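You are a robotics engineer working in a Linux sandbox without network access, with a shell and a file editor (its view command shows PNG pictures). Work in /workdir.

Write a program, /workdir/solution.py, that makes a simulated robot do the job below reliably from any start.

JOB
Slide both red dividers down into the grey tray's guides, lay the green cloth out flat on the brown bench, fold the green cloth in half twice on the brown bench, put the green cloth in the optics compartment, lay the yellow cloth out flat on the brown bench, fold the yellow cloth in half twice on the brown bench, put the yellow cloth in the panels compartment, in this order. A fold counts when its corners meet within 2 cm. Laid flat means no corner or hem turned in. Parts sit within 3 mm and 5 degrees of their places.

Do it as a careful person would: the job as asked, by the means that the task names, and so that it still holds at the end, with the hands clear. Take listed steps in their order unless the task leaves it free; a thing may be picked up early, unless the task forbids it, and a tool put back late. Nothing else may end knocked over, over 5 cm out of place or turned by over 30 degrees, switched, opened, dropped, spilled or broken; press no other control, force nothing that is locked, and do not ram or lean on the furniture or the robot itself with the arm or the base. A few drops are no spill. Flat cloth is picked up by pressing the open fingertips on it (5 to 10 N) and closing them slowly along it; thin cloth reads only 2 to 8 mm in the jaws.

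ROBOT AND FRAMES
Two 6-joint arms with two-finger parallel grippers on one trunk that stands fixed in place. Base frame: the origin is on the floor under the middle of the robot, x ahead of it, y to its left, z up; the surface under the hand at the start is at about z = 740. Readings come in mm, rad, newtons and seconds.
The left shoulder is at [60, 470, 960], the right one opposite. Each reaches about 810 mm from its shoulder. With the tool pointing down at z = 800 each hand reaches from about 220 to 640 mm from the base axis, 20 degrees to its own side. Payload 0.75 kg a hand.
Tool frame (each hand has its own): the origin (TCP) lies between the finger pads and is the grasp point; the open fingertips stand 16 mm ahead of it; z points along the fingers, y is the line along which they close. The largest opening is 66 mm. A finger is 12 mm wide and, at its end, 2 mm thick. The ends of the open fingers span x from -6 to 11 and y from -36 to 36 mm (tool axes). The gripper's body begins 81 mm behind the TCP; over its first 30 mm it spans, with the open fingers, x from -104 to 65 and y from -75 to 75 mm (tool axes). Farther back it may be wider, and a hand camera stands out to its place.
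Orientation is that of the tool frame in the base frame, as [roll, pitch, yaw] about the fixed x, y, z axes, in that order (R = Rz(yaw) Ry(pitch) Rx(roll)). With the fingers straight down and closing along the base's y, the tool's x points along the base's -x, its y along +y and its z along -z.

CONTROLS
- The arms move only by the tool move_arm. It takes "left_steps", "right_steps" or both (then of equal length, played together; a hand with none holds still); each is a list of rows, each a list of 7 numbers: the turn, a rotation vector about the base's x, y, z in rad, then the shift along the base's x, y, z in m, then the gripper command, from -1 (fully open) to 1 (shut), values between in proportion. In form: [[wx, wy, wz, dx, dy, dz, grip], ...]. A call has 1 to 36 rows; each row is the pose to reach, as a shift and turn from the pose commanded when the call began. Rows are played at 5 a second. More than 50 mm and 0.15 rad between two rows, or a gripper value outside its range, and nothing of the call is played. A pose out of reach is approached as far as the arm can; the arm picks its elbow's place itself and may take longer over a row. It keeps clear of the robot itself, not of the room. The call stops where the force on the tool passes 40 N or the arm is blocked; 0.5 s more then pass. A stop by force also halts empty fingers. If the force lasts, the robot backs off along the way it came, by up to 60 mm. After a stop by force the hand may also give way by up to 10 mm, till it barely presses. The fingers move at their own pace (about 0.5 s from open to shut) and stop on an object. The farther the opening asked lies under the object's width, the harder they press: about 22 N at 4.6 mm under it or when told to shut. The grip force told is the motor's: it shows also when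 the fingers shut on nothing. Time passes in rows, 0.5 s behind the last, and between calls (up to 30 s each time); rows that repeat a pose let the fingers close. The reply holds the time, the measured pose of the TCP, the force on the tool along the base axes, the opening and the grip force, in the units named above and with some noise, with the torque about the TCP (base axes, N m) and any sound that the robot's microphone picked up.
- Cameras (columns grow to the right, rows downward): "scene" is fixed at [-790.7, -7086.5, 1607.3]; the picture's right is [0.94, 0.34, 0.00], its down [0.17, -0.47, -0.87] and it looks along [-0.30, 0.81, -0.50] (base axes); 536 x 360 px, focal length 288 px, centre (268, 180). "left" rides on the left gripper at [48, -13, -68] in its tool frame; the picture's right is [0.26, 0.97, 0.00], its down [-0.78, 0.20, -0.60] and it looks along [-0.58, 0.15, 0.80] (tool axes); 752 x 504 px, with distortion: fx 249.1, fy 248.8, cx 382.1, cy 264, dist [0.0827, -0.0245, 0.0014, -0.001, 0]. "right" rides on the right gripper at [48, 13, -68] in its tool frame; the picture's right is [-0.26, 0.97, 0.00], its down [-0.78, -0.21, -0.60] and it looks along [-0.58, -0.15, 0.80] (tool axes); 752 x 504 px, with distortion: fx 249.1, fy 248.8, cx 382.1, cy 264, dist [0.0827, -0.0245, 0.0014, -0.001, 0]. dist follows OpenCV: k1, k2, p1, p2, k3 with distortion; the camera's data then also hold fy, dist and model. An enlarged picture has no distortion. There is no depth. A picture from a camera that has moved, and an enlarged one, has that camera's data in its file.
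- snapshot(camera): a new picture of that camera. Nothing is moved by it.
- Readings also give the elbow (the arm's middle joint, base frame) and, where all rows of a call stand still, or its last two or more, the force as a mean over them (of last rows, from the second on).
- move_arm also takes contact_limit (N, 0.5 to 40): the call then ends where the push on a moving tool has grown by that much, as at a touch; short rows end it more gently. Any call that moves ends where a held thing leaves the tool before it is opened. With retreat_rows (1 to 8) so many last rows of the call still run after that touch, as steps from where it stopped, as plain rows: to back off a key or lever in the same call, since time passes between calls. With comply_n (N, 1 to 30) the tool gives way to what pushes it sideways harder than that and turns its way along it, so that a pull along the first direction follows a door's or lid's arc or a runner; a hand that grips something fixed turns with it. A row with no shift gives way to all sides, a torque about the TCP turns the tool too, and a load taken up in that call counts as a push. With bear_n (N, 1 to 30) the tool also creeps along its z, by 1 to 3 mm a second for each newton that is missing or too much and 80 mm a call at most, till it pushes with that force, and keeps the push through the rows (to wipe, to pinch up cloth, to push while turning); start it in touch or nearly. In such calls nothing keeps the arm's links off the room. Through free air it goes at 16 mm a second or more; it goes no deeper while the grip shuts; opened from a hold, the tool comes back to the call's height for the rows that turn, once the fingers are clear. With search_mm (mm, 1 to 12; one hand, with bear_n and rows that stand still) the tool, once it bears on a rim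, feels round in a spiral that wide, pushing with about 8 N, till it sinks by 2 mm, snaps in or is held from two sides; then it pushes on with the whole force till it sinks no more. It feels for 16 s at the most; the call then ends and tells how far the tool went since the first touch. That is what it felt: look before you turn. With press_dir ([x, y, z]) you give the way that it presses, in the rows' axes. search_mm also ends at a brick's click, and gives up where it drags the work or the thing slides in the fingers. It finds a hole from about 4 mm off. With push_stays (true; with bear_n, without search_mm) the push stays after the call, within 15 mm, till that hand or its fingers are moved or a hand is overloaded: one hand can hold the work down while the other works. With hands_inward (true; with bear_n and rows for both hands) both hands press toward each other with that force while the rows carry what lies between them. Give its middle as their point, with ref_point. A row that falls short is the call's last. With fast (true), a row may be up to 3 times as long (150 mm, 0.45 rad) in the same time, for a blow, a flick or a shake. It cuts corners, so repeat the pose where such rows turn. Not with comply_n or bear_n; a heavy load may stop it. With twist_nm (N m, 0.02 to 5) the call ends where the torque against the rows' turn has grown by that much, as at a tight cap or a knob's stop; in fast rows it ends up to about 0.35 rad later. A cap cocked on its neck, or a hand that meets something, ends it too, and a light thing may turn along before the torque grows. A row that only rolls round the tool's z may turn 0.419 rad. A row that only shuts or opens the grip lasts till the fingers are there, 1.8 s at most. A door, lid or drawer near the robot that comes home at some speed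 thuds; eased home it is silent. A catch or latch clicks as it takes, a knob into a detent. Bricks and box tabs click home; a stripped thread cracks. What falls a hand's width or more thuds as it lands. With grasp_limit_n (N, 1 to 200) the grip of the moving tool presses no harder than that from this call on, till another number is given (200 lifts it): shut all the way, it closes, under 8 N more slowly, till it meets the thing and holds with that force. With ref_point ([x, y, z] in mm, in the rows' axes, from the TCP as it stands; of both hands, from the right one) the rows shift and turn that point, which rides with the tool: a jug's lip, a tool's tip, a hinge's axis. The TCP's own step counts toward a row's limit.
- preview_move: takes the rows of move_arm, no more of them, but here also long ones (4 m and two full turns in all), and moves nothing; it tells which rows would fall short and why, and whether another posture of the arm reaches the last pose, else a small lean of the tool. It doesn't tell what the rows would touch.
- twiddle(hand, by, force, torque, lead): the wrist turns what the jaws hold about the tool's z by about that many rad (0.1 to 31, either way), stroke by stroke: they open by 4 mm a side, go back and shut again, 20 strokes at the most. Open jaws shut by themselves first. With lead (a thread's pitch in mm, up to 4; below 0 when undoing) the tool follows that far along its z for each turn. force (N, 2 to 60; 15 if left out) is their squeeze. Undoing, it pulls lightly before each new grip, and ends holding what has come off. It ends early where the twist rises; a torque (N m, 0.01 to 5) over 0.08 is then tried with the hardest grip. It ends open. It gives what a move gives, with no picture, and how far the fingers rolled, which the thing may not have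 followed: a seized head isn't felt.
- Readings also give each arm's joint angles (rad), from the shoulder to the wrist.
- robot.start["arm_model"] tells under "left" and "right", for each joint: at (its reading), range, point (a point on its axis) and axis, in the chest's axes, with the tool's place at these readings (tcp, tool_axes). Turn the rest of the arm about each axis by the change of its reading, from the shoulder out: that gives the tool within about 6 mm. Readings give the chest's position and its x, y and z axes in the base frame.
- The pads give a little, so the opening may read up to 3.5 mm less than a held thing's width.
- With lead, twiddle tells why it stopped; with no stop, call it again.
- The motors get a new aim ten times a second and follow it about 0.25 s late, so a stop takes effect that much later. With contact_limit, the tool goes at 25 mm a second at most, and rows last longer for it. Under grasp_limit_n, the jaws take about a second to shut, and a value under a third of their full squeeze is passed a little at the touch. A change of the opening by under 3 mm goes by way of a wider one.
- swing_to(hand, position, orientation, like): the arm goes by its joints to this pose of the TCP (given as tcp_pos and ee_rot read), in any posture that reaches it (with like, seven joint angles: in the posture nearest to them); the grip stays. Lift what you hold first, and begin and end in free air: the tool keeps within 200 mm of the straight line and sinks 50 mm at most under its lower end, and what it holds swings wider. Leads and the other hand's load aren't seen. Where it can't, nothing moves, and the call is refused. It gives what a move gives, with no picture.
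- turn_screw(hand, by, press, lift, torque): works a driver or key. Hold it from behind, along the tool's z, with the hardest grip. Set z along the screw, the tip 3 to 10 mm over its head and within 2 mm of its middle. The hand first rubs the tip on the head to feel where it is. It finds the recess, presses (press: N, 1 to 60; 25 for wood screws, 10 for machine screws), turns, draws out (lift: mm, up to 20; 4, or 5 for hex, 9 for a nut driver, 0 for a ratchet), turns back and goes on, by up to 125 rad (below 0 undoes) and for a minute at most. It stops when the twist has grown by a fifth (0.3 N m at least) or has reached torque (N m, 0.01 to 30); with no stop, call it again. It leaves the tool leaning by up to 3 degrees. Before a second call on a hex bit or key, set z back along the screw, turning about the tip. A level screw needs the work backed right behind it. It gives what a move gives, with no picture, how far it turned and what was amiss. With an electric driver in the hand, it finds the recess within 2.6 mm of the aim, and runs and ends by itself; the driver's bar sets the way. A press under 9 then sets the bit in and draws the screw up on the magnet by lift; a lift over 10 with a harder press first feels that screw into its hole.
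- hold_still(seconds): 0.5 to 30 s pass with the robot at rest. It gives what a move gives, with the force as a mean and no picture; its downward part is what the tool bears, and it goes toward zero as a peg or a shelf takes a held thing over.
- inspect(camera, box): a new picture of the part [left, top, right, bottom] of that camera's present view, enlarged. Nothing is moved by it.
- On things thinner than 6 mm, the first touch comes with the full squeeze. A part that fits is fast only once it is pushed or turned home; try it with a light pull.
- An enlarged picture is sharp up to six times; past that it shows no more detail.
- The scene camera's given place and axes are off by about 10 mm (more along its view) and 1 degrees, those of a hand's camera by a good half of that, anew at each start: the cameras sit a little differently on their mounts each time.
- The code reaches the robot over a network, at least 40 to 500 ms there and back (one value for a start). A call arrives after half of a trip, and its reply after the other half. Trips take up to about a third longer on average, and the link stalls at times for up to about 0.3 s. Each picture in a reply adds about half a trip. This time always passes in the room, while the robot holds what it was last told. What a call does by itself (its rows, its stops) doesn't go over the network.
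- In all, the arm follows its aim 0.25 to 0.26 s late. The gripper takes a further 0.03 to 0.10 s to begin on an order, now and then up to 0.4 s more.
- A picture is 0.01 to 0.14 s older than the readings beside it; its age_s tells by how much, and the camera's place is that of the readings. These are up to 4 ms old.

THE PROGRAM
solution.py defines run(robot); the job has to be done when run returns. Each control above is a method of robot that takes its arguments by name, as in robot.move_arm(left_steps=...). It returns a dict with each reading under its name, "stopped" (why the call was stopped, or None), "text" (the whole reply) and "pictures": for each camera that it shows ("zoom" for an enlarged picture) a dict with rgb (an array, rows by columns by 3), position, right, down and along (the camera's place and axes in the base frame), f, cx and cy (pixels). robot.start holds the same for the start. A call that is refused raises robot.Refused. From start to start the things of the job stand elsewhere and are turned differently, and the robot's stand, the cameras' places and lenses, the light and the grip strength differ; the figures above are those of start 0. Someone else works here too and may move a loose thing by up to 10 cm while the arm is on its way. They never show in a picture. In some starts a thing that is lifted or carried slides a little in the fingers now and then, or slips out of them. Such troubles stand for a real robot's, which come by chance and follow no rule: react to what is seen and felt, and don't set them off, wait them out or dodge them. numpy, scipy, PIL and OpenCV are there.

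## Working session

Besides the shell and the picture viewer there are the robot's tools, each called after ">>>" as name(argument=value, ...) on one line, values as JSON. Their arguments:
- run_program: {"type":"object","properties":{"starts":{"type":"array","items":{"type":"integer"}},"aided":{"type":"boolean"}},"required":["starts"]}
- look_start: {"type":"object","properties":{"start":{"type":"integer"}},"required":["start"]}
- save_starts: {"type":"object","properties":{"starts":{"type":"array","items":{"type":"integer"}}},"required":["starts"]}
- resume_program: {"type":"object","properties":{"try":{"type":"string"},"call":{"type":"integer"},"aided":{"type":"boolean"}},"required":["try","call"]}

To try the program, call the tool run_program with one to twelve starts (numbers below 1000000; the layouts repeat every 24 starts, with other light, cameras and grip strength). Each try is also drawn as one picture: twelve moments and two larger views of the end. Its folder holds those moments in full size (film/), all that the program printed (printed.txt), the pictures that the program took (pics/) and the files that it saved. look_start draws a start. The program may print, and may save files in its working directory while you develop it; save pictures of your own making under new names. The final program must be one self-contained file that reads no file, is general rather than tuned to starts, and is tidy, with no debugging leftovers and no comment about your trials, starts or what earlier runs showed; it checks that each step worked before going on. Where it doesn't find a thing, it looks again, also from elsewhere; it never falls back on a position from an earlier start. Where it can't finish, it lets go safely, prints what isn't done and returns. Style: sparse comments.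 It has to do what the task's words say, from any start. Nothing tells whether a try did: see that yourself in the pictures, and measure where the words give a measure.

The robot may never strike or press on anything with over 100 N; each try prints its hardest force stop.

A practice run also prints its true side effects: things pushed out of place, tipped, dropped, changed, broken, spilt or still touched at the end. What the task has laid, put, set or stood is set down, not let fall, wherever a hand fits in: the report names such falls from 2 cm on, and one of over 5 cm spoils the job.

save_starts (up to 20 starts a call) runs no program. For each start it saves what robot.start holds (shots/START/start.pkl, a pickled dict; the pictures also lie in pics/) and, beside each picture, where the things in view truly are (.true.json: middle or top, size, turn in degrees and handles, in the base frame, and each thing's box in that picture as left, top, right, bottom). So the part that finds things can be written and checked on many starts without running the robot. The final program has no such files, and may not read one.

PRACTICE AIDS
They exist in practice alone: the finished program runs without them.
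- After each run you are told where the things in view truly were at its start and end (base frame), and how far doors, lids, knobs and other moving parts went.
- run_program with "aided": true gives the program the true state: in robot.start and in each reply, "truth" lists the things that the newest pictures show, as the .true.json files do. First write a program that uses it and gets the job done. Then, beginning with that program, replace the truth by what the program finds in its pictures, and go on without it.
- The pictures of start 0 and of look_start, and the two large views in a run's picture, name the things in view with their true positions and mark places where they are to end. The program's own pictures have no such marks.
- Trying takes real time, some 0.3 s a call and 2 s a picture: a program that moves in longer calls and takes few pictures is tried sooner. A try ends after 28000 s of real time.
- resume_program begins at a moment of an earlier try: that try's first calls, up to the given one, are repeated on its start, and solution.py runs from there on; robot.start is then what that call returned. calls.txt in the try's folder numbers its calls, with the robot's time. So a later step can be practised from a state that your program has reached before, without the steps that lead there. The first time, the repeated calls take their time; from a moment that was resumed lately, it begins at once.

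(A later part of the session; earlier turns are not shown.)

```bash
cd /workdir; cat src/p0_base.py src/p1_arm.py
```

```text
"""Sets two dividers into a tray, then spreads, folds and stows two cloths.

Lengths are in mm and angles in rad. The arms' readings are corrected by a model that is
fitted, at each start, to the edges of the bench, the tray and the fingers in the pictures.
"""
from contextlib import suppress
from itertools import permutations

import cv2
import numpy as np
from scipy.ndimage import gaussian_filter1d, map_coordinates
from scipy.spatial.transform import Rotation

BENCH_Z = 740.0
TRAY_HALF = np.array([201.0, 94.0, 17.0])
TRAY_FLOOR = BENCH_Z + 4
SLOT_OFFSET = 20.7
COMPARTMENT_OFFSET = 112.0
COMPARTMENT_HALF = np.array([85.0, 90.0])
DIVIDER_HALF = np.array([89.5, 6.0, 22.0])
MAX_OPENING = 66.0
UP = np.array([0.0, 0.0, 1.0])
TOOL_DOWN = np.diag([-1.0, 1.0, -1.0])


class Failure(Exception):
    """A step that could not be completed."""


def vec(*values):
    return np.array(values, float)


def norm(v):
    return np.linalg.norm(v, axis=-1)


def unit(v):
    return v / np.maximum(norm(v), 1e-12)[..., None]


def wrap(angle, period=2 * np.pi):
    return (angle + period / 2) % period - period / 2


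def heading(v):
    return np.arctan2(v[..., 1], v[..., 0])


def direction(angle):
    return np.stack([np.cos(angle), np.sin(angle)], -1)


def across(v):
    return np.stack([-v[..., 1], v[..., 0]], -1)


def raised(xy, height=0.0):
    """The point at this height above the bench."""
    xy = np.asarray(xy, float)[..., :2]
    return np.concatenate([xy, np.full(xy.shape[:-1] + (1,), BENCH_Z + height)], -1)


def ring(xy, radius):
    return raised(xy[:2] + radius * direction(np.arange(8) * np.pi / 4))


def rot(w):
    return Rotation.from_rotvec(w).as_matrix()


def rot_z(angle):
    return rot(UP * angle)


def rotvec(R):
    return Rotation.from_matrix(R).as_rotvec()


def apply(R, v):
    return (R @ v[..., None])[..., 0]


def orthonormal(R):
    u, _, v = np.linalg.svd(R)
    return u @ v


def tool_rotation(yaw, lean=(0.0, 0.0)):
    """Fingers down and the camera facing yaw, then the fingertips swung by the vector lean."""
    return rot(vec(lean[1], -lean[0], 0)) @ rot_z(yaw) @ TOOL_DOWN


def yaw_and_lean(R):
    lean = unit(R[:2, 2]) * np.arccos(np.clip(-R[2, 2], -1, 1))
    return heading(-(rot(vec(-lean[1], lean[0], 0)) @ R)[:, 0]), lean


CORNER_SIGNS = np.array([[x, y, z] for x in (-1, 1) for y in (-1, 1) for z in (-1, 1)], float)


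class Box:
    def __init__(self, centre, R, half):
        self.centre, self.R, self.half = np.array(centre, float), R, np.array(half, float)

    def corners(self):
        return self.centre + (CORNER_SIGNS * self.half) @ self.R.T

    def local(self, points):
        return (points - self.centre) @ self.R

    def moved(self, shift, turn=(0.0, 0.0, 0.0)):
        return Box(self.centre + shift, rot(np.array(turn, float)) @ self.R, self.half)

    def clearance(self, xy):
        """Distance in the plan from the box's footprint, negative inside."""
        axes = unit(self.R[:2, 0])
        axes = np.stack([axes, across(axes)], 1)
        half = np.abs((self.corners() - self.centre)[:, :2] @ axes).max(0)
        d = np.abs((np.asarray(xy)[..., :2] - self.centre[:2]) @ axes) - half
        return norm(np.maximum(d, 0)) + np.minimum(d.max(-1), 0)

    def outline(self, eye):
        """Corner index pairs of the silhouette, ordered so that their planes face outward."""
        seen, corners, pairs = self.local(eye), self.corners(), []
        for i, signs in enumerate(CORNER_SIGNS):
            for axis in range(3):
                faces = np.delete(signs * seen > self.half, axis)
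                if signs[axis] < 0 and faces[0] != faces[1]:
                    j = i + (4 >> axis)
                    inward = np.cross(corners[i] - eye, corners[j] - eye) @ (self.centre - eye) > 0
                    pairs.append((j, i) if inward else (i, j))
        return np.array(pairs, int).reshape(-1, 2)


def robust_fit(residuals, x, spread, scale, prior=0.0, weight=1.0, steps=3):
    """Gauss-Newton with a Cauchy loss of width scale and a Gaussian prior of this spread."""
    x, spread = np.array(x, float), np.array(spread, float)
    for _ in range(steps):
        r = residuals(x)
        J = np.stack([(residuals(x + d) - r) / 1e-4 for d in np.diag(spread * 1e-4)], 1)
        w = weight / (scale ** 2 + r ** 2)
        H = J.T @ (J * w[:, None]) + np.eye(len(x))
        x -= spread * np.linalg.solve(H, J.T @ (w * r) + (x - prior) / spread)
    return x
JOINTS = [0, 1, 3, 4, 5, 6]
TIP = vec(3, 0, 16)
# Joint offsets, sag of four joints, shift and tilt of the shoulder, shift and turn of the camera.
ERROR_SPREAD = np.r_[0.03, 0.03, 0.03, 0.07, 0.05, 0.09, [0.006] * 4, 15, 10, 10, 0.015, 0.015,
                     1.0, 1.0, 1.5, [0.007] * 3]

# How far a joint trails its command by friction, sinks under the arm's weight, and gives to 1 N mm.
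DEAD_BAND = vec(4.3, 10, 7, 1, 2, 4) / 1000
SAG = vec(0, 7, 5.5, 0, 3, 0) / 1000
GIVE = 4e-6

# Spheres round a hand, from its fingertips: centre and radius.
HAND_SPHERES = np.array([[0, 0, -15, 25], [0, 25, -60, 33], [0, -25, -60, 33], [0, 50, -108, 30], [0, -50, -108, 30],
                         [-75, 0, -112, 35], [-85, 0, -150, 35], [42, 0, -92, 28], [0, 0, -115, 50], [0, 0, -170, 45],
                         [0, 0, -216, 45]], float)
# The robot keeps its hands ahead of its stand, up to this height.
STAND_FRONT, STAND_TOP = 168.0, 900.0


class Arm:
    """One arm's kinematics. Poses are those of the point between the fingertips' ends."""

    def __init__(self, name, start):
        model, chest = start["arm_model"][name], np.array(start["chest position"])
        self.name = name
        self.side = 1 if name == "left" else -1
        self.at = np.array(model["at"])[JOINTS]
        self.limits = np.array(model["range"])[JOINTS]
        self.axes = unit(np.array(model["axis"])[JOINTS])
        self.points = np.array(model["point"])[JOINTS] + chest
        self.tcp = np.array(model["tcp"]) + chest
        self.shoulder = self.points[1]
        upper = self.points[2] - self.shoulder
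        self.links = norm(np.diff([self.shoulder, self.points[2], self.points[4], self.tcp], axis=0))
        self.crank = np.arctan2(norm(upper[:2]), upper[2]) - self.at[1]
        self.errors = np.zeros(len(ERROR_SPREAD))
        self.read(start)
        self.lead, self.aimed = np.zeros(6), self.fine_q
        camera = start["pictures"][name]
        self.told_mount = (self.read_R.T @ (camera["position"] - self.read_p), self.read_R.T @ camera_axes(camera))
        self.mount = self.told_mount
        self.opening, self.push = MAX_OPENING, 0.0

    def read(self, reply):
        self.q = np.array(reply[self.name + "_joint angles"])[JOINTS]
        self.read_p = np.array(reply[self.name + "_tcp_pos"], float)
        self.read_R = Rotation.from_euler("xyz", reply[self.name + "_ee_rot"]).as_matrix()
        self.fine_q = self.joints(self.read_p, self.read_R)[0]
        self.width = reply[self.name + "_width"]
        self.force = np.array(reply[self.name + "_wrist_force"], float)

    def follow(self, picture):
        """Brings the pose up to date from the camera's place in a new picture."""
        self.read_R = camera_axes(picture) @ self.told_mount[1].T
        self.read_p = picture["position"] - self.read_R @ self.told_mount[0]
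        self.fine_q = self.joints(self.read_p, self.read_R)[0]

    def posture(self, q):
        """Joint axes, points on them, and the weight's torque about each."""
        R, t, axes, points = np.eye(3), np.zeros(3), [], []
        for axis, point, turn in zip(self.axes, self.points, rot(self.axes * (q - self.at)[:, None])):
            axes.append(R @ axis)
            points.append(R @ point + t)
            t, R = t + R @ (point - turn @ point), R @ turn
        axes, points = np.array(axes), np.array(points)
        masses = (points[[1, 2, 4]] + [points[2], points[4], R @ self.tcp + t]) / 2
        levers = np.array([(masses[first:] - points[j]).sum(0) for j, first in enumerate([0, 0, 1, 1, 2, 2])])
        return axes, points, (np.cross(levers, -UP) * axes).sum(1) / [300, 300, 300, 100, 100, 100]

    def true_camera(self, posture, p, R, errors):
        """The camera's true pose from its told one; takes stacks of poses as well."""
        axes, points, torque = posture
        offsets = errors[:6] + torque * np.r_[0, errors[6:10], 0]
        p, R = p + R @ errors[15:18], R @ rot(errors[18:21])
        for j in range(5, -1, -1):
            turn = rot(axes[..., j, :] * offsets[..., j, None])
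            p, R = points[..., j, :] + apply(turn, p - points[..., j, :]), turn @ R
        tilt = rot(np.r_[errors[13:15], 0])
        return self.shoulder + apply(tilt, p - self.shoulder) + errors[10:13], tilt @ R

    def true_pose(self, q, p, R):
        p, R = self.true_camera(self.posture(q), p + R @ self.told_mount[0], R @ self.told_mount[1], self.errors)
        R = R @ self.mount[1].T
        return p + R @ (TIP - self.mount[0]), R

    @property
    def pose(self):
        return self.true_pose(self.q, self.read_p, self.read_R)

    @property
    def tip(self):
        return self.pose[0]

    def joints(self, tcp, R):
        """Joint angles for a pose as read, and the reach left over."""
        upper, fore, hand = self.links
        w = tcp - hand * R[:, 2] - self.shoulder
        spare = upper + fore - norm(w)
        d = np.clip(norm(w), 50, upper + fore - 1e-3)
        line, swing = np.arctan2(norm(w[:2]), w[2]), heading(w)
        lift = line - np.arccos((upper ** 2 + d ** 2 - fore ** 2) / (2 * upper * d)) - self.crank
        slope = line + np.arccos((fore ** 2 + d ** 2 - upper ** 2) / (2 * fore * d))
        along = np.r_[np.sin(slope) * direction(swing), np.cos(slope)]
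        level = np.r_[across(direction(swing)), 0]
        hinge = unit(np.cross(along, R[:, 2]))
        roll = np.arctan2(np.cross(level, hinge) @ along, level @ hinge)
        spin = np.arctan2(np.cross(hinge, R[:, 1]) @ R[:, 2], hinge @ R[:, 1])
        pitch = np.arccos(np.clip(along @ R[:, 2], -1, 1))
        return vec(swing, lift, slope - lift, roll, pitch, spin) * [-self.side, 1, 1, -self.side, 1, -self.side], spare

    def reading_for(self, tip, R, rounds=2):
        """The pose to read when the fingertips truly are at this one."""
        read_p, read_R = tip - R @ TIP, R
        for _ in range(rounds):
            true_p, true_R = self.true_pose(self.joints(read_p, read_R)[0], read_p, read_R)
            turn = R @ true_R.T
            read_p, read_R = tip + turn @ (read_p - true_p), turn @ read_R
        return read_p, read_R

    def commands(self, rows):
        """The present command, then those under which the soft joints follow these poses and push down."""
        self.lead = np.clip(self.lead + self.aimed - self.fine_q, -DEAD_BAND, DEAD_BAND)
        self.aimed, aims = self.fine_q, []
        for p, R, _, push in [(self.read_p, self.read_R, self.opening, self.push)] + rows:
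            q = self.joints(p, R)[0]
            self.lead = np.clip(self.lead + 6 * (q - self.aimed), -DEAD_BAND, DEAD_BAND)
            self.aimed = q
            axes, points, torque = self.posture(q)
            levers = np.cross(axes, p + R @ TIP - points)[:, 2]
            turns = axes * (self.lead - SAG * torque - GIVE * push * levers)[:, None]
            aims.append((p + np.cross(turns, p - points).sum(0), rot(turns.sum(0)) @ R))
        return aims

    def arrived(self, origin, stopped):
        """A joint that has moved far trails by its dead band, wherever it came to rest."""
        slid = np.clip(np.abs(self.fine_q - origin) / (5 * DEAD_BAND), 0, 1)
        self.aimed = self.aimed + slid * (self.fine_q - self.aimed)
        if stopped:
            self.lead, self.aimed, self.push = np.zeros(6), self.fine_q, 0.0

    def ease(self, tip, R, exact=False):
        """How well a pose can be taken: below 0 it can't, from 1 on with room to spare."""
        q, spare = self.joints(*(self.reading_for(tip, R, 1) if exact else (tip - R @ TIP, R)))
        room = np.minimum(q - self.limits[:, 0], self.limits[:, 1] - q).min()
        return min((spare - (6 if exact else 14)) / 20, (room - 0.15) / 0.3, (q[4] - 0.25) / 0.3,
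                   (1.5 - abs(q[3])) / 0.5, stand_gap(tip, R) / 20)

    def within_reach(self, p, R):
        q, spare = self.joints(p, R)
        return spare > -2 and (q > self.limits[:, 0]).all() and (q < self.limits[:, 1]).all()

    def spheres(self, tip, R):
        """Spheres round the hand and the forearm."""
        elbow, wrist = self.posture(self.joints(tip - R @ TIP, R)[0])[1][[2, 4]]
        return np.vstack([hand_spheres(tip, R), np.c_[np.linspace(wrist, elbow, 6)[1:], np.full(5, 45)]])

    def bearing(self, point):
        return heading(point[:2] - self.shoulder[:2])

    def reaching(self, tip, yaw, max_lean=0.65, wanted=0.6, lean=(0.0, 0.0), outward=None):
        """The orientation nearest to the one asked in which the point is reached, or None."""
        outward = direction(self.bearing(tip)) if outward is None else outward
        best, found = 0.0, None
        for extra in sorted(np.arange(-0.3, max_lean + 0.01, 0.05), key=abs):
            total = np.array(lean) + extra * outward
            if norm(total) <= max_lean + 0.01:
                R = tool_rotation(yaw, total)
                ease = self.ease(tip, R)
                if ease >= wanted:
                    return R
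                if ease > best:
                    best, found = ease, R
        return found

    def between(self, start, end, share):
        """Poses on the way, turning so that the wrist doesn't pass its limit."""
        states = []
        for p, R in (start, end):
            yaw, lean = yaw_and_lean(R)
            bearing = self.bearing(p - R[:, 2] * self.links[2])
            states.append(np.r_[p, bearing + wrap(yaw - bearing), lean])
        return [(s[:3], tool_rotation(s[3], s[4:])) for s in states[0] + np.outer(share, states[1] - states[0])]


def camera_axes(picture):
    return orthonormal(np.stack([picture["right"], picture["down"], picture["along"]], 1))


def grip_value(opening):
    return float(np.clip(1 - 2 * opening / MAX_OPENING, -1, 1))


def hand_spheres(tip, R):
    return np.c_[tip + HAND_SPHERES[:, :3] @ R.T, HAND_SPHERES[:, 3]]


def spheres_gap(a, b):
    return (norm(a[:, None, :3] - b[:, :3]) - a[:, 3, None] - b[:, 3]).min()


def hands_gap(pose, other):
    return spheres_gap(hand_spheres(*pose[:2]), hand_spheres(*other[:2]))


def stand_gap(tip, R):
    x, _, z, radius = hand_spheres(tip, R)[:-1].T
    return (np.maximum(x - STAND_FRONT, z - STAND_TOP) - radius).min()


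class Motion:
    """Moves the hands, in true coordinates."""

    def __init__(self, robot):
        self.robot = robot
        self.left, self.right = self.arms = [Arm(name, robot.start) for name in ("left", "right")]
        self.stopped = None

    def other(self, arm):
        return self.left if arm is self.right else self.right

    def note(self, reply):
        self.stopped = reply["stopped"]
        for arm in self.arms:
            arm.read(reply)
        trace_reply(self, reply)  #dbg

    def play(self, tracks, **options):
        """Plays, for each arm, rows of (position, orientation, opening, push) in its readings' terms.

        Cloth that shifts in the fingers can end a call as if it had left them; the rows then go on.
        """
        for _ in range(5):
            if self.send(tracks, **options) or "left the tool" not in self.stopped:
                break
            done = np.argmin(np.sum([[norm(row[0] - arm.read_p) + abs(row[2] - arm.width) for row in track]
                                     for arm, track in tracks.items()], 0))
            tracks = {arm: track[done:] for arm, track in tracks.items()}
        return not self.stopped

    def send(self, tracks, **options):
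        origins = {arm: arm.fine_q for arm in tracks}
        aims = {arm: arm.commands(track) for arm, track in tracks.items()}
        for first in range(0, max(map(len, tracks.values())), 36):
            steps = {}
            for arm, track in tracks.items():
                (p0, R0), *poses = aims[arm][first:first + 37]
                openings = [row[2] for row in track[first:first + 36]]
                steps[arm.name + "_steps"] = [[*map(float, np.r_[rotvec(R @ R0.T), (p - p0) / 1000]), grip_value(w)]
                                              for (p, R), w in zip(poses, openings)]
                arm.opening, arm.push = track[first:first + 36][-1][2:]
            trace_call(steps, options)  #dbg
            reply = self.robot.move_arm(**steps, **options)
            self.note(reply)
            if "out of reach" in reply["text"] and any(norm(arm.read_p - track[:first + 36][-1][0]) > 20
                                                       for arm, track in tracks.items()):
                self.stopped = self.stopped or "fell short"
            if self.stopped:
                break
        for arm in tracks:
            arm.arrived(origins[arm], self.stopped)
        return not self.stopped

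    def move(self, paths, step=35.0, turn=0.125, rest=0, push=0.0, **options):
        """Takes each arm along its waypoints (tip, R) or (tip, R, opening), all in time; rests with a push."""
        legs = max(map(len, paths.values()))
        last = {arm: (*arm.pose, arm.opening) for arm in paths}
        tracks = {arm: [] for arm in paths}
        least_gap = min(8, hands_gap(self.left.pose, self.right.pose) - 2)
        for leg in range(legs):
            goals = {arm: (*path[min(leg, len(path) - 1)], last[arm][2])[:3] for arm, path in paths.items()}
            count = 1
            while True:
                rows, need, ways = {}, 0.0, {arm: [arm.pose] * count for arm in self.arms}
                share = np.arange(1, count + 1) / count
                for arm, goal in goals.items():
                    ways[arm] = arm.between(last[arm][:2], goal[:2], share)
                    poses = [arm.reading_for(*pose) for pose in ways[arm]]
                    rows[arm] = [(*pose, last[arm][2] + s * (goal[2] - last[arm][2]), 0.0) for pose, s in zip(poses, share)]
                    chain = (tracks[arm][-1:] or [(arm.read_p, arm.read_R)]) + poses
                    for a, b in zip(chain, chain[1:]):
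                        need = max(need, norm(b[0] - a[0]) / step, norm(rotvec(b[1] @ a[1].T)) / turn)
                if need <= 1.03:
                    break
                if count > 150:
                    raise Failure(f"no smooth way for the {' and '.join(arm.name for arm in paths)} arm")
                count = max(count + 1, min(int(count * need), 4 * count + 8))
            if min(map(hands_gap, *ways.values())) < least_gap:
                raise Failure("the hands would meet")
            for arm in paths:
                if not all(arm.within_reach(*row[:2]) for row in rows[arm][min(2, count - 1):]):
                    raise Failure(f"the way is out of the {arm.name} arm's reach")
                tracks[arm] += rows[arm]
            last = goals
        return self.play({arm: track + [(*track[-1][:3], push)] * rest for arm, track in tracks.items()}, **options)

    def settle(self, goals, within=1.5, tries=3):
        """Corrects what the soft joints leave of the way to these poses; height counts less."""
        for _ in range(tries):
            off = {arm: [goal] for arm, goal in goals.items() if norm((goal[0] - arm.tip) * [1, 1, 0.5]) > within}
            if not off or not self.move(off, rest=1):
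                break

    def set_opening(self, openings, rows=1, **options):
        return self.play({arm: [(arm.read_p, arm.read_R, w, arm.push) for w in np.linspace(arm.opening, goal, rows + 1)[1:]]
                          for arm, goal in openings.items()}, **options)

    def wait(self, seconds):
        self.note(self.robot.hold_still(seconds=seconds))
```

```bash
cd /workdir; cat dev/dbg.py; cat src/p2_view.py
```

```text
import pickle as _pk, time as _tm, os as _os
np.set_printoptions(precision=2, suppress=True, linewidth=200)
_LOG = {"t": 0.0, "n": 0, "t0": _tm.time(), "pics": 0, "out": None, "truth": None}
def trace(*a):
    if _LOG["out"] is None: _LOG["out"] = open(_os.environ.get("TRACE", "out.txt"), "a")
    print(f"[{_LOG['t']:.0f}s c{_LOG['n']} r{_tm.time()-_LOG['t0']:.0f}]", *[round(float(x), 2) if isinstance(x, (float, np.floating)) else x for x in a], file=_LOG["out"], flush=True)
def _rec(*a):
    with open("rec.pkl", "ab") as f: _pk.dump(a, f)
def trace_call(steps, options):
    _rec("call", steps, options)
def trace_reply(m, reply):
    _LOG["t"] = reply["time_s"]; _LOG["n"] += 1
    _rec("reply", {k: v for k, v in reply.items() if k != "pictures"})
    if reply["stopped"]: trace("STOP", reply["stopped"][:110])
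    for line in reply["text"].splitlines():
        if "sound" in line or "heard" in line or "short" in line or "reach" in line: trace("TEXT", line[:200])
def trace_view(view, reply, tag):
    _LOG["n"] += 1; _LOG["pics"] += 1; _LOG["truth"] = reply.get("truth")
    view.id = _LOG["n"]
    _rec("view", _LOG["n"], tag, view.arm.name, dict(K=view.K, dist=view.dist, told=view.told, p=view.p, R=view.R, q=view.arm.q, width=view.width, mount=view.arm.mount), reply.get("truth"))
def truth(name):
    return [t for t in _LOG["truth"] or [] if t["name"] == name]
def trace_image(name, im):
    cv2.imwrite(f"d_{_LOG['n']:04d}_{name}.png", im)
def trace_box(view, *boxes):
    im = view.rgb[..., ::-1].copy()
    for box, col in zip(boxes[::-1], [(0, 255, 0), (255, 200, 0)]):
        c = box.corners()
        for i, j in box.outline(view.p):
            px = view.project(np.linspace(c[i], c[j], 20)); cv2.polylines(im, [np.rint(px * 16).astype(np.int32)], False, col, 1, cv2.LINE_AA, 4)
    cv2.imwrite(f"d_{_LOG['n']:04d}_box.jpg", im)
def true_cloth(colour):
    t = truth(colour + ' cloth')
    return (np.array(t[0]['own_corners']) + _LOG.get('off', 0), t[0]['lies_open'], t[0]['top_z']) if t else None
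def trace_truth(tag, colour):
    t = true_cloth(colour)
    trace(tag, *([(t[0] - [0, 0, 740]).round().astype(int).tolist(), t[1], t[2] - 740] if t else ['no truth']))
def trace_cloth(work, tag):
    if not _LOG.get('aided'): return
    c = work.cell
    arms = [a for a in c.arms if a.opening == 0] or c.arms
    c.snap(arms[0])
    trace_truth(tag + ' ' + ' '.join(f"{a.name[0]}{(a.tip - [0, 0, 740]).round().astype(int).tolist()}w{a.width}" for a in arms), work.colour)
def trace_sheet(work, sh):
    ims = []
    for v in sh.views:
        px = v.project(raised(sh.plan.xy, 2)).astype(np.float32)
        ims.append(cv2.remap(v.rgb[..., ::-1], px[..., 0], px[..., 1], cv2.INTER_LINEAR))
    im = np.max(ims, 0).copy()
    cv2.polylines(im, [np.rint(sh.plan.cells(sh.outline)).astype(np.int32)], True, (255, 255, 255), 1)
    for t in sh.tips()[:7]: cv2.circle(im, tuple(int(x) for x in sh.plan.cells(t.xy)), int(2 + 8 * t.trust), (0, 0, 255), 1)
    t = true_cloth(work.colour)
    if t:
        for p in t[0]: cv2.drawMarker(im, tuple(int(x) for x in sh.plan.cells(p)), (255, 0, 0), cv2.MARKER_CROSS, 7, 1)
    cx, cy = np.clip(sh.plan.cells(sh.centre).astype(int), 150, im.shape[0] - 150)
    cv2.imwrite(f"d_{_LOG['n']:04d}_sheet.jpg", np.rot90(im[cy - 150:cy + 150, cx - 150:cx + 150][::-1], 1))
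    try:
        q = quadrangle(sh.outline)
        trace(f"look {work.colour} area {sh.cover:.3f} sure {sh.sure.mean():.2f} sides", sh.measures()[1].round(), 'gaps', norm(sh.outline[:, None] - q).min(0).round(1), q.round().astype(int).tolist())
    except Exception as e: trace('look', sh.cover, repr(e))
    trace_truth('   truth', work.colour)
def trace_start(robot, c):
    b = [t for t in robot.start.get('truth', []) if t['name'] == 'brown bench']
    _LOG['aided'] = 'truth' in robot.start
    if b: _LOG['off'] = np.r_[c.scene.bench.centre[:2] - b[0]['top'][:2], 0]
    _pk.dump(({a.name: (a.errors, a.mount, a.told_mount) for a in c.arms}, [(b.centre, b.R, b.half) for b in (c.scene.bench, c.scene.tray)], _LOG.get('off')), open('state.pkl', 'wb'))
class _Proxy:
    def __init__(s, robot, start): s.r, s.start = robot, start
    def __getattr__(s, k): return getattr(s.r, k)
def resumed(robot, base):
    st = int(base.split('start')[-1])
    c = Cell(_Proxy(robot, _pk.load(open(f'/workdir/shots/{st}/start.pkl', 'rb'))))
    arms, boxes, _LOG['off'] = _pk.load(open(f'/workdir/runs/{base}/state.pkl', 'rb'))
    _LOG['aided'] = True
    if _LOG['off'] is None: _LOG['off'] = 0
    for a in c.arms:
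        a.errors, a.mount, a.told_mount = arms[a.name]; a.read(robot.start); a.aimed = a.fine_q
        a.opening = 0 if a.width < 14 else a.width
    c.scene = Scene.__new__(Scene); c.scene.bench, c.scene.tray = [Box(*b) for b in boxes]
    _pk.dump((arms, boxes, _LOG['off']), open('state.pkl', 'wb'))
    return c
def next_job():
    L = open('/workdir/dev/queue.txt').read().splitlines()
    open('/workdir/dev/queue.txt', 'w').write('\n'.join(L[1:]))
    return L[0]
def result(*a):
    print(_os.path.basename(_os.getcwd()), *a, file=open('/workdir/dev/results.txt', 'a'), flush=True)

def I(a): return np.rint(a).astype(int).tolist()
def spread_of(colour):
    t = true_cloth(colour)
    if t is None: return 'no truth'
    p = t[0]; d = norm(p[:, None] - p)
    return f"max {d.max():.0f} pairs {np.sort(d[np.triu_indices(4, 1)])[:2].round()} open {t[1]} top {t[2] - 740}"

def trace_failure(f):
    import traceback
    trace("FAIL", f, '<', ' '.join(f"{x.name}" for x in traceback.extract_tb(f.__traceback__)[1:]))
def lay_variant(work, way, far, near): return way

def trace_miss(h, grips):
    for a in grips:
        if not h.holds(a): trace_image('miss', h.cell.snap(a).rgb[..., ::-1])
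def work_on(c, colour, where):
    w = ClothWork.__new__(ClothWork)
    w.cell, w.colour, w.hands, w.edge, w.where, w.marks = c, colour, Hands(c), c.scene.bench.corners()[:, 0].min(), vec(*where), []
    w.random = np.random.default_rng(0); w.best, w.stale, w.missed, w.strokes = 0.0, 0, 0, 0
    return w
def watch(c, arm, target, height=260, back=330):
    pose=c.viewpoint(arm, raised(target, 20), height=height, back=back); old=c.rest_pose
    c.rest_pose=lambda a: pose if a is arm else old(a)
    def shot(tag, where=target, r=110):
        pts=np.vstack([raised(np.array(where)[:2]+r*direction(np.arange(8)*np.pi/4),z) for z in (0,50)])
        trace_image('w'+tag, c.snap(arm, pts).rgb[..., ::-1])
    return shot

def trace_watch(work, tag, r=130):
    if not _LOG.get('watch'): return
    c = work.cell; arm = c.left if c.left.opening else c.right; p = c.other(arm).tip
    pose = c.viewpoint(arm, p - 50 * UP, height=260, back=330)
    c.go({arm: pose}, rest=1)
    trace_image('w' + tag, c.snap(arm, np.vstack([raised(p[:2] + r * direction(np.arange(8) * np.pi / 4), z) for z in (0, p[2] - 740)])).rgb[..., ::-1])

def pairs_of(colour):
    t = true_cloth(colour)
    if t is None: return 'no truth'
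    p = t[0]; o = np.argsort(-p[:, 1]); a, b = (p[sorted(k, key=lambda i: p[i, 2])] for k in (o[:2], o[2:]))
    return f"L{I(a[1] - a[0])} R{I(b[1] - b[0])}"
# Silhouette edges of the finger on the tool's +y side, with the jaws shut.
FINGER_EDGES = np.array([[[17.2, 22.2, -30], [8.1, 1.9, 16]],
                         [[8.1, 0, 16], [-1.8, 0, 16]],
                         [[-1.8, 0, 16], [-22.2, 5.7, -40]]])
FINGER_PARTS = [np.array([[8.1, 0, 16], [8.1, 2, 16], [-1.8, 0, 16], [17.2, 22.2, -30], [17, 5, -30],
                          [-22.2, 5.7, -40], [-20, 25, -40]]),
                np.array([[15, 5, -22], [16, 20, -24], [21, 6, -33], [21, 28, -33], [26, 7, -44], [26, 36, -44],
                          [26, 7, -56], [26, 38, -56], [-22.2, 5.7, -40], [-34, 8, -70], [-30, 40, -70]], float)]


def sample(image, pixels):
    x = np.clip(np.rint(pixels[..., 0]), 0, image.shape[1] - 1).astype(int)
    y = np.clip(np.rint(pixels[..., 1]), 0, image.shape[0] - 1).astype(int)
    return image[y, x]


def disc(radius):
    return cv2.getStructuringElement(cv2.MORPH_ELLIPSE, (2 * int(radius) + 1,) * 2)


def grown(mask, radius):
    return cv2.dilate(mask.astype(np.uint8), disc(radius)) > 0


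def shrunk(mask, radius):
    return cv2.erode(mask.astype(np.uint8), disc(radius)) > 0


def opened(mask, radius):
    return grown(shrunk(mask, radius), radius)


def blobs(mask, least=1):
    """The connected parts of a mask, the largest first."""
    count, labels, stats, _ = cv2.connectedComponentsWithStats(mask.astype(np.uint8))
    order = sorted(range(1, count), key=lambda i: -stats[i, cv2.CC_STAT_AREA])
    return [labels == i for i in order[:12] if stats[i, cv2.CC_STAT_AREA] >= least]


def contours(mask, mode=cv2.RETR_LIST):
    return [c[:, 0].astype(float) for c in cv2.findContours(mask.astype(np.uint8), mode, cv2.CHAIN_APPROX_NONE)[0]]


def edge_points(mask, strength, stride):
    """Sub-pixel points on the straighter parts of a mask's outline, and their outward normals."""
    points, normals = [np.zeros((0, 2))], [np.zeros((0, 2))]
    for contour in contours(mask):
        if len(contour) >= 30:
            tangent = np.roll(contour, -4, 0) - np.roll(contour, 4, 0)
            keep = (norm(tangent) > 6.5) & (contour > 5).all(1) & (contour < np.array(mask.shape[::-1]) - 6).all(1)
            points.append(contour[keep][::stride])
            normals.append(across(unit(tangent))[keep][::stride])
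    points, normals = np.vstack(points), np.vstack(normals)
    offsets = np.arange(-4, 4.1, 0.5)
    probes = points[:, None] + normals[:, None] * offsets[:, None]
    drop = np.maximum(-np.diff(map_coordinates(strength, [probes[..., 1], probes[..., 0]], order=1)), 0)
    drop = np.maximum(drop - 0.4 * drop.max(1, keepdims=True), 0) + 1e-9
    return points + normals * (drop @ (offsets[:-1] + 0.25) / drop.sum(1))[:, None], normals


def finger_segments(width):
    near = FINGER_EDGES + [0, width / 2, 0]
    return np.concatenate([near, (near * [1, -1, 1])[:, ::-1]])


class Edges:
    """Edge points as rays in the camera's frame, each with the normal of its edge."""

    def __init__(self, rays, normals):
        self.rays, self.normals = rays, normals

    def misses(self, segments, p, R):
        a, b = (segments[:, 0] - p) @ R, (segments[:, 1] - p) @ R
        planes = unit(np.cross(a, b))
        beside = (self.rays @ np.cross(planes, a).T > 0) & (self.rays @ np.cross(b, planes).T > 0)
        return np.where(beside & (self.normals @ planes.T > 0.85), np.abs(self.rays @ planes.T), np.inf)

    def match(self, segments, p, R, tolerance):
        """The rays that lie near one of the projected segments, and which one each does."""
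        misses = self.misses(segments, p, R)
        near = misses.min(1) < tolerance
        return self.rays[near], misses.argmin(1)[near]

    def without(self, segments, p, R, tolerance):
        far = self.misses(segments, p, R).min(1) >= tolerance
        return Edges(self.rays[far], self.normals[far])


def edge_misses(rays, which, segments, p, R):
    return (rays * (unit(np.cross(segments[:, 0] - p, segments[:, 1] - p)) @ R)[which]).sum(1)


def evened(which, most=10):
    """Weights that keep a long edge from counting for more than a few points."""
    return np.minimum(1, most / np.bincount(which, minlength=1)[which])


def fit_box(box, sights, spread, tolerances, hollow=False):
    """Fits a box to (edges, p, R) sights; spread is that of its shifts and turns in its own axes.

    With hollow, the edges are those of the background, and face into the box.
    """
    def placed(x):
        return box.moved(box.R @ x[:3], box.R @ x[3:])

    x, matches = np.zeros(6), []
    for tolerance in tolerances:
        now, matches = placed(x), []
        for edges, p, R in sights:
            outline = now.outline(p)[:, ::-1 if hollow else 1]
            matches.append((*edges.match(now.corners()[outline], p, R, tolerance), outline, p, R))

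        def residuals(y):
            corners = placed(y).corners()
            return np.concatenate([edge_misses(rays, which, corners[outline], p, R)
                                   for rays, which, outline, p, R in matches])

        x = robust_fit(residuals, x, spread, tolerance / 4, steps=2,
                       weight=np.concatenate([evened(match[1], 6) for match in matches]))
    return placed(x), np.concatenate([np.bincount(match[1], minlength=6) for match in matches])


class View:
    """A hand camera's picture with its true pose."""

    def __init__(self, picture, arm):
        self.arm, self.rgb, self.width = arm, picture["rgb"], arm.width
        self.K = np.array([[picture["f"], 0, picture["cx"]], [0, picture.get("fy", picture["f"]), picture["cy"]],
                           [0, 0, 1.0]])
        self.dist = np.array(picture.get("dist", np.zeros(5)), float)
        self.told = np.array(picture["position"], float), camera_axes(picture)
        self.posture = arm.posture(arm.q)
        self.known_masks = None
        self.place()

    def place(self):
        self.p, self.R = self.arm.true_camera(self.posture, *self.told, self.arm.errors)

    def colours(self):
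        """The smoothed picture, its log red/green and green/blue ratios, and its brightness."""
        image = cv2.GaussianBlur(self.rgb.astype(np.float32), (0, 0), 0.9) + 4
        return image, np.log(image[..., 0] / image[..., 1]), np.log(image[..., 1] / image[..., 2]), image.max(2)

    def rays(self, pixels):
        if not len(pixels):
            return np.zeros((0, 3))
        flat = cv2.undistortPointsIter(np.array(pixels, float).reshape(-1, 1, 2), self.K, self.dist, None, None,
                                       (3, 30, 1e-6))[:, 0]
        return unit(np.c_[flat, np.ones(len(flat))])

    def pixels(self, local):
        depth = np.maximum(local[..., 2], 1e-3)
        x, y = local[..., 0] / depth, local[..., 1] / depth
        r = np.minimum(x * x + y * y, 3.6)
        k1, k2, p1, p2, k3 = self.dist
        bent = np.stack([x * k + 2 * p1 * x * y + p2 * (r + 2 * x * x), y * k + p1 * (r + 2 * y * y) + 2 * p2 * x * y], -1)
        return bent * np.diag(self.K)[:2] + self.K[:2, 2]

    def project(self, points):
        return self.pixels((points - self.p) @ self.R)

    def shows(self, pixels, margin=2):
        return ((pixels >= margin) & (pixels <= np.array(self.rgb.shape[1::-1]) - 1 - margin)).all(-1)

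    def on_plane(self, pixels, height=0.0):
        rays = self.rays(pixels) @ self.R.T
        return self.p + rays * ((BENCH_Z + height - self.p[2]) / np.minimum(rays[:, 2], -1e-3))[:, None]

    def fingers(self, margin=3):
        mask = np.zeros(self.rgb.shape[:2], np.uint8)
        p, R = self.arm.mount
        for side in (1, -1):
            for part in FINGER_PARTS:
                local = ((part + [0, self.width / 2, 0]) * [1, side, 1] - p) @ R
                local[:, 2] = np.maximum(local[:, 2], 3)
                hull = cv2.convexHull((local[:, :2] / local[:, 2:]).astype(np.float32))[:, 0]
                rim = np.linspace(hull, np.roll(hull, -1, 0), 12, axis=1).reshape(-1, 2)
                cv2.fillPoly(mask, [np.rint(self.pixels(np.c_[rim, np.ones(len(rim))])).astype(np.int32)], 1)
        return grown(mask, margin)

    def masks(self):
        """Where the picture shows each of the things, told by colour."""
        if self.known_masks:
            return self.known_masks
        _, u, v, value = self.colours()
        free = ~self.fingers(1)
        wood = (u > 0.07) & (u < 0.5) & (v > 0.09) & (v - 1.6 * u < 0.22) & (value > 45) & free
        masks = {"wood": wood,
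                 "red": (u > 0.36) & (v < np.minimum(0.6 * u, u - 0.25)) & (value > 35),
                 "green": (u < -0.12) & (v > 0.08) & (value > 25),
                 "yellow": (v - 1.6 * u > 0.27) & (u > -0.08) & (v > 0.35) & (value > 50)}
        masks = {name: opened(mask, 1) for name, mask in masks.items()}
        masks["grey"] = (np.abs(u) < 0.2) & (u < 0.1) & (v < 0.15) & free
        self.known_masks = masks
        return masks

    def edges(self, points, normals):
        rays = self.rays(points)
        planes = unit(np.cross(rays, self.rays(points + across(normals)) - rays))
        return Edges(rays, planes * np.sign(((self.rays(points + normals) - rays) * planes).sum(1))[:, None])

    def wood_edges(self):
        image, masks = self.colours()[0], self.masks()
        points, normals = edge_points(masks["wood"], image[..., 0] - image[..., 2], 4)
        outside = points + 4 * normals
        keep = sample(masks["grey"], outside) & ~sample(self.fingers(5), outside)
        return self.edges(points[keep], normals[keep])


class Plan:
    """A grid over the bench, seen from above."""

    def __init__(self, centre, reach, cell):
        self.cell = cell
        self.origin = np.array(centre[:2], float) - reach
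        x, y = (np.arange(int(n)) * cell for n in np.broadcast_to(reach, 2) * 2 / cell + 1)
        self.xy = self.origin + np.stack(np.meshgrid(x, y), -1)

    def lookup(self, view, height=0.0):
        """A function that lays a picture's mask onto the grid at this height."""
        pixels = view.project(raised(self.xy, height))
        inside = view.shows(pixels)
        return lambda mask: sample(mask, pixels) & inside

    def world(self, cells):
        return self.origin + np.asarray(cells) * self.cell

    def cells(self, xy):
        return (np.asarray(xy)[..., :2] - self.origin) / self.cell


def rectangle(xy):
    """Centre, heading of the long side and half sizes of the tightest rectangle."""
    centre, size, angle = cv2.minAreaRect(xy.astype(np.float32))
    yaw = np.radians(angle) + (np.pi / 2 if size[1] > size[0] else 0)
    return np.array(centre, float), wrap(yaw, np.pi), np.sort(size)[::-1] / 2
```

```bash
cd /workdir; cat dev/results.txt | tail -32 | cut -c1-260; for r in runs/07[0-9]_* runs/08[0-9]_*; do grep -h -E "folded\?" $r/out.txt 2>/dev/null | sed "s|^|$(basename $r) |" | cut -c1-150; done | head -40
```

```text
019_start0 inside=22,opening=28 | w [0.0, 1.9] pinch shift near [[5, 3], [5, -11]] held-hand [[159, -159, 5], [1, -12, -4]] near shift [[24, 6], [-18, -4]] top-hand [[162, -158, 10], [12, -15, 11]] top-low [[174, -175, 9], [38, -3, 10]] 0.57 35.0
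020_start0 inside=22,opening=28 MISS [0.0, 1.9] None
021_start0 inside=27,opening=40 | w [2.2, 1.9] pinch shift near [[9, 1], [13, -10]] held-hand [[15, 9, -2], [1, -13, -3]] near shift [[0, -3], [9, -10]] top-hand [[15, 4, 14], [26, -14, 7]] top-low [[59, -5, 9], [30, 4, 6]] 0.44 19.0
022_start0 inside=22,opening=28,bear=7 MISS [0.0, 1.9] None
023_start0 inside=15,opening=20,aside=10 MISS [0.0, 0.0] None
024_start0 inside=8,opening=24,aside=10,tilt=0.06 MISS [1.5, 0.0] None
025_start0 inside=9,aside=9,slant=0.785,opening=34,turn=-1.57,mirror=0.8 MISS [0.7, 1.5] None
026_start0 opening=50 MISS the way is out of the left arm's reach [1.9, 1.9] None
027_start0 opening=50 | F1 [[-4, -25, 13], [35, -24, 17]] [133, 264, 106, 273] 0.47 23.0 | F2 [[64, -41, 7], [-56, 113, -2], [-50, -30, -2], [41, -41, -3]] [124, 136, 128, 217] 0.29 52.0
028_start0 L=dict(at=0.6,inside=14,opening=44,tilt=0.05,follow=1),R=dict(at=0.5,inside=14,opening=44,tilt=0.05,follow=0) | w [1.9, 2.6] moved [[0, 21, 46], [-6, -36, 43], [2, -37, 58], [-12, -9, 2]] None
029_start0 L=dict(at='corner',inside=26,opening=44,slant=0),R=dict(at='foldcorner',inside=18,opening=44,slant=0) | w [2.2, 0.0] moved [[1, 14, -15], [-2, 9, 35], [-2, -7, 54], [-5, 17, 0]] None
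030_start0 push=14,L=dict(at=0.6,inside=16,opening=50,slant=0),R=dict(at='fold',inside=10,opening=50,slant=0) | w [3.3, 1.9] moved [[-41, 2, -17], [-27, -1, 16], [-50, -5, 15], [-20, 6, 0]] None
031_start0 d1=24 FAIL the hands would meet
032_start0 aside=22 | F1 [[25, -6, -6], [17, 4, 3]] [145, 251, 135, 271] 0.52 17.0 FAIL the cloth is out of the right hand's reach
--- x35
074_start1 base='064_start1' | l w1.6 z[4, 58] apart 58 | r w1.8 z[1, 76] apart 90
075_start1 base='064_start1',push=14 | l w0.0 z[1, 8] apart 8 | r w0.0 z[1, 8] apart 11
077_start1 base='064_start1',push=12,st=(8.,6.),tilt=0.5 | l w1.6 z[4, 58] apart 62 | r w0.0 z[1, 9] apart 12
078_start1 base='064_start1',push=10,kind='tip' | l w2.1 z[80, 82] apart 4 | r w1.6 z[82, 95] apart 31
--- x36
079_start1 base='064_start1' | F1 False L[5, 6, 8] R[4, 11, 8] the hands would meet
080_start1 base='064_start1' | F1 True L[-4, 1, 5] R[5, 6, 8] F2 True max 24 pairs [4. 8.] open 0.26 top 33.0
081_start12 base='064_start12' | F1 True L[-3, -3, 0] R[0, 7, 4] F2 True max 8 pairs [3. 3.] open 0.27 top 18.0
082_start3 base='064_start3' | F1 False L[0, 10, 2] R[4, 20, 7] F2 True max 24 pairs [ 7. 11.] open 0.27 top 23.0
083_start12 base='064_start12',do='s',where=(312,80) | stow False max 99 pairs [ 6. 29.] open 0.25 top 46.0
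084_start12 base='064_start12',do='s',where=(312,80),mode='low' | stow False max 21 pairs [6. 9.] open 0.26 top 39.0
085_start12 base='064_start12',do='s',where=(312,80),at='N' | stow True max 127 pairs [10. 43.] open 0.25 top 36.0
087_start1 base='064_start1',do='12s' | F1 True L[-1, 11, 4] R[1, 12, 8] F2 True max 24 pairs [ 2. 10.] open 0.27 top 22.0 stow False max 12 pairs [3. 6.] open 0.24 top 37.0
070_start3 [335s c29 r92] folded? 1 [ 0. 14.  2. -4.] [ 2.  9.  4. 11.] 3.13
071_start1 [488s c23 r154] folded? 2 [ -3. -14.   1. -14.] [1. 6. 1. 2.] 2.19
079_start1 [443s c22 r71] folded? 1 [  6.  11. -16.  -4.] [ 9. 11.  5.  0.] 13.39
080_start1 [442s c22 r54] folded? 1 [  7.   6. -13.  -3.] [10.  8.  4.  1.] 9.89
080_start1 [476s c42 r122] folded? 2 [ 3.  5.  2. -1.] [6. 7. 7. 3.] 1.73
081_start12 [407s c29 r98] folded? 1 [-0.  9. -1. -5.] [1. 6. 6. 1.] 3.62
081_start12 [443s c51 r164] folded? 2 [-1.  3.  1. -1.] [7. 3. 4. 1.] 3.06
082_start3 [321s c22 r70] folded? 1 [-1. 14.  0.  2.] [ 4.  7.  4. 10.] 3.05
082_start3 [365s c49 r178] folded? 2 [-3. 12.  3.  3.] [7. 6. 5. 4.] 4.05
083_start12 [482s c19 r245] folded? 2 [44. 40. 11.  5.] [ 1. 83.  1.  8.] 10.44
084_start12 [478s c19 r101] folded? 2 [-3.  6.  1.  3.] [3. 6. 4. 2.] 2.1
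085_start12 [491s c20 r175] folded? 2 [ 5.  1. -7. -6.] [1. 3. 3. 1.] 5.37
087_start1 [443s c22 r55] folded? 1 [ 3. 12.  1.  0.] [9. 9. 6. 3.] 3.53
087_start1 [479s c43 r118] folded? 2 [ 2. -1.  3. -2.] [4. 5. 4. 3.] 2.25
087_start1 [525s c58 r222] folded? 2 [ 10.  16. -15. -20.] [ 2. 11.  6.  7.] 15.03
```

```bash
cd /workdir; cat dev/sheets.py; cat dev/seg.sh; ls runs | tail -30; ls runs/087_start1 | head -50
```

```text
import sys,glob,cv2,numpy as np,re
# sheets.py cols size run[:from:to] ...
cols,size=int(sys.argv[1]),int(sys.argv[2]); tiles=[]
for a in sys.argv[3:]:
    r,*k=a.split(':'); fs=sorted(glob.glob(f'/workdir/runs/{r}/d_*sheet.jpg'))[slice(*[int(x) if x else None for x in k]) if k else slice(None)]
    log=open(f'/workdir/runs/{r}/out.txt').read().splitlines()
    for f in fs:
        n=int(re.search(r'd_(\d+)',f).group(1)); im=cv2.resize(cv2.imread(f),(size,size),interpolation=cv2.INTER_AREA)
        i=next((i for i,l in enumerate(log) if f' c{n} ' in l and 'look' in l),None); tag=''
        if i is not None:
            m=re.search(r'area (\S+)',log[i]); tag=m.group(1)[1:4] if m else ''
            for l in log[i+1:]:
                if '] look' in l: break
                if '] pair' in l: tag+=' '+'/'.join(x for x in re.findall(r'\], ([\d]+)[.\d]*,',l))
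                if '] hang' in l: tag+=' D'
                if 'FAIL' in l: tag+=' X'
        for c,w in (((0,0,0),3),((255,255,255),1)): cv2.putText(im,f'{n} {tag}',(2,12),0,0.42,c,w,cv2.LINE_AA)
        tiles.append(im)
    while len(tiles)%cols: tiles.append(np.zeros((size,size,3),np.uint8))
cv2.imwrite('/tmp/a.png',np.vstack([np.hstack(tiles[i:i+cols]) for i in range(0,len(tiles),cols)]))
#!/bin/bash
# seg.sh RUN from to [width]
awk -v a=$2 -v b=$3 '{ if (match($0,/ c[0-9]+ /)) n=substr($0,RSTART+2,RLENGTH-3)+0; if (n>=a && n<=b) print }' /workdir/runs/$1/out.txt | sed -e 's/np.float64(\([^)]*\))/\1/g' -e 's/^\[[0-9]*s \(c[0-9]*\) r[0-9]*\]/\1/' -e 's/, /,/g' | cut -c1-${4:-190}
063_start4
064_start0
064_start1
064_start12
064_start2
064_start3
064_start9
065_start12
066_start1
067_start3
068_start12
069_start1
070_start3
071_start1
072_start1
073_start1
074_start1
075_start1
076_start1
077_start1
078_start1
079_start1
080_start1
081_start12
082_start3
083_start12
084_start12
085_start12
086_start3
087_start1
calls.txt
d_0003_sheet.jpg
d_0022_sheet.jpg
d_0033_watch.png
d_0035_watch.png
d_0043_sheet.jpg
d_0058_sheet.jpg
film
film.png
out.txt
pics
printed.txt
rec.pkl
solution.py
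state.pkl
```

```bash
cd /workdir; python dev/sheets.py 11 170 064_start0 064_start2 064_start9 064_start3; python -c "
import cv2; print(cv2.imread('/tmp/a.png').shape)"
```

```text
(1530, 1870, 3)
```

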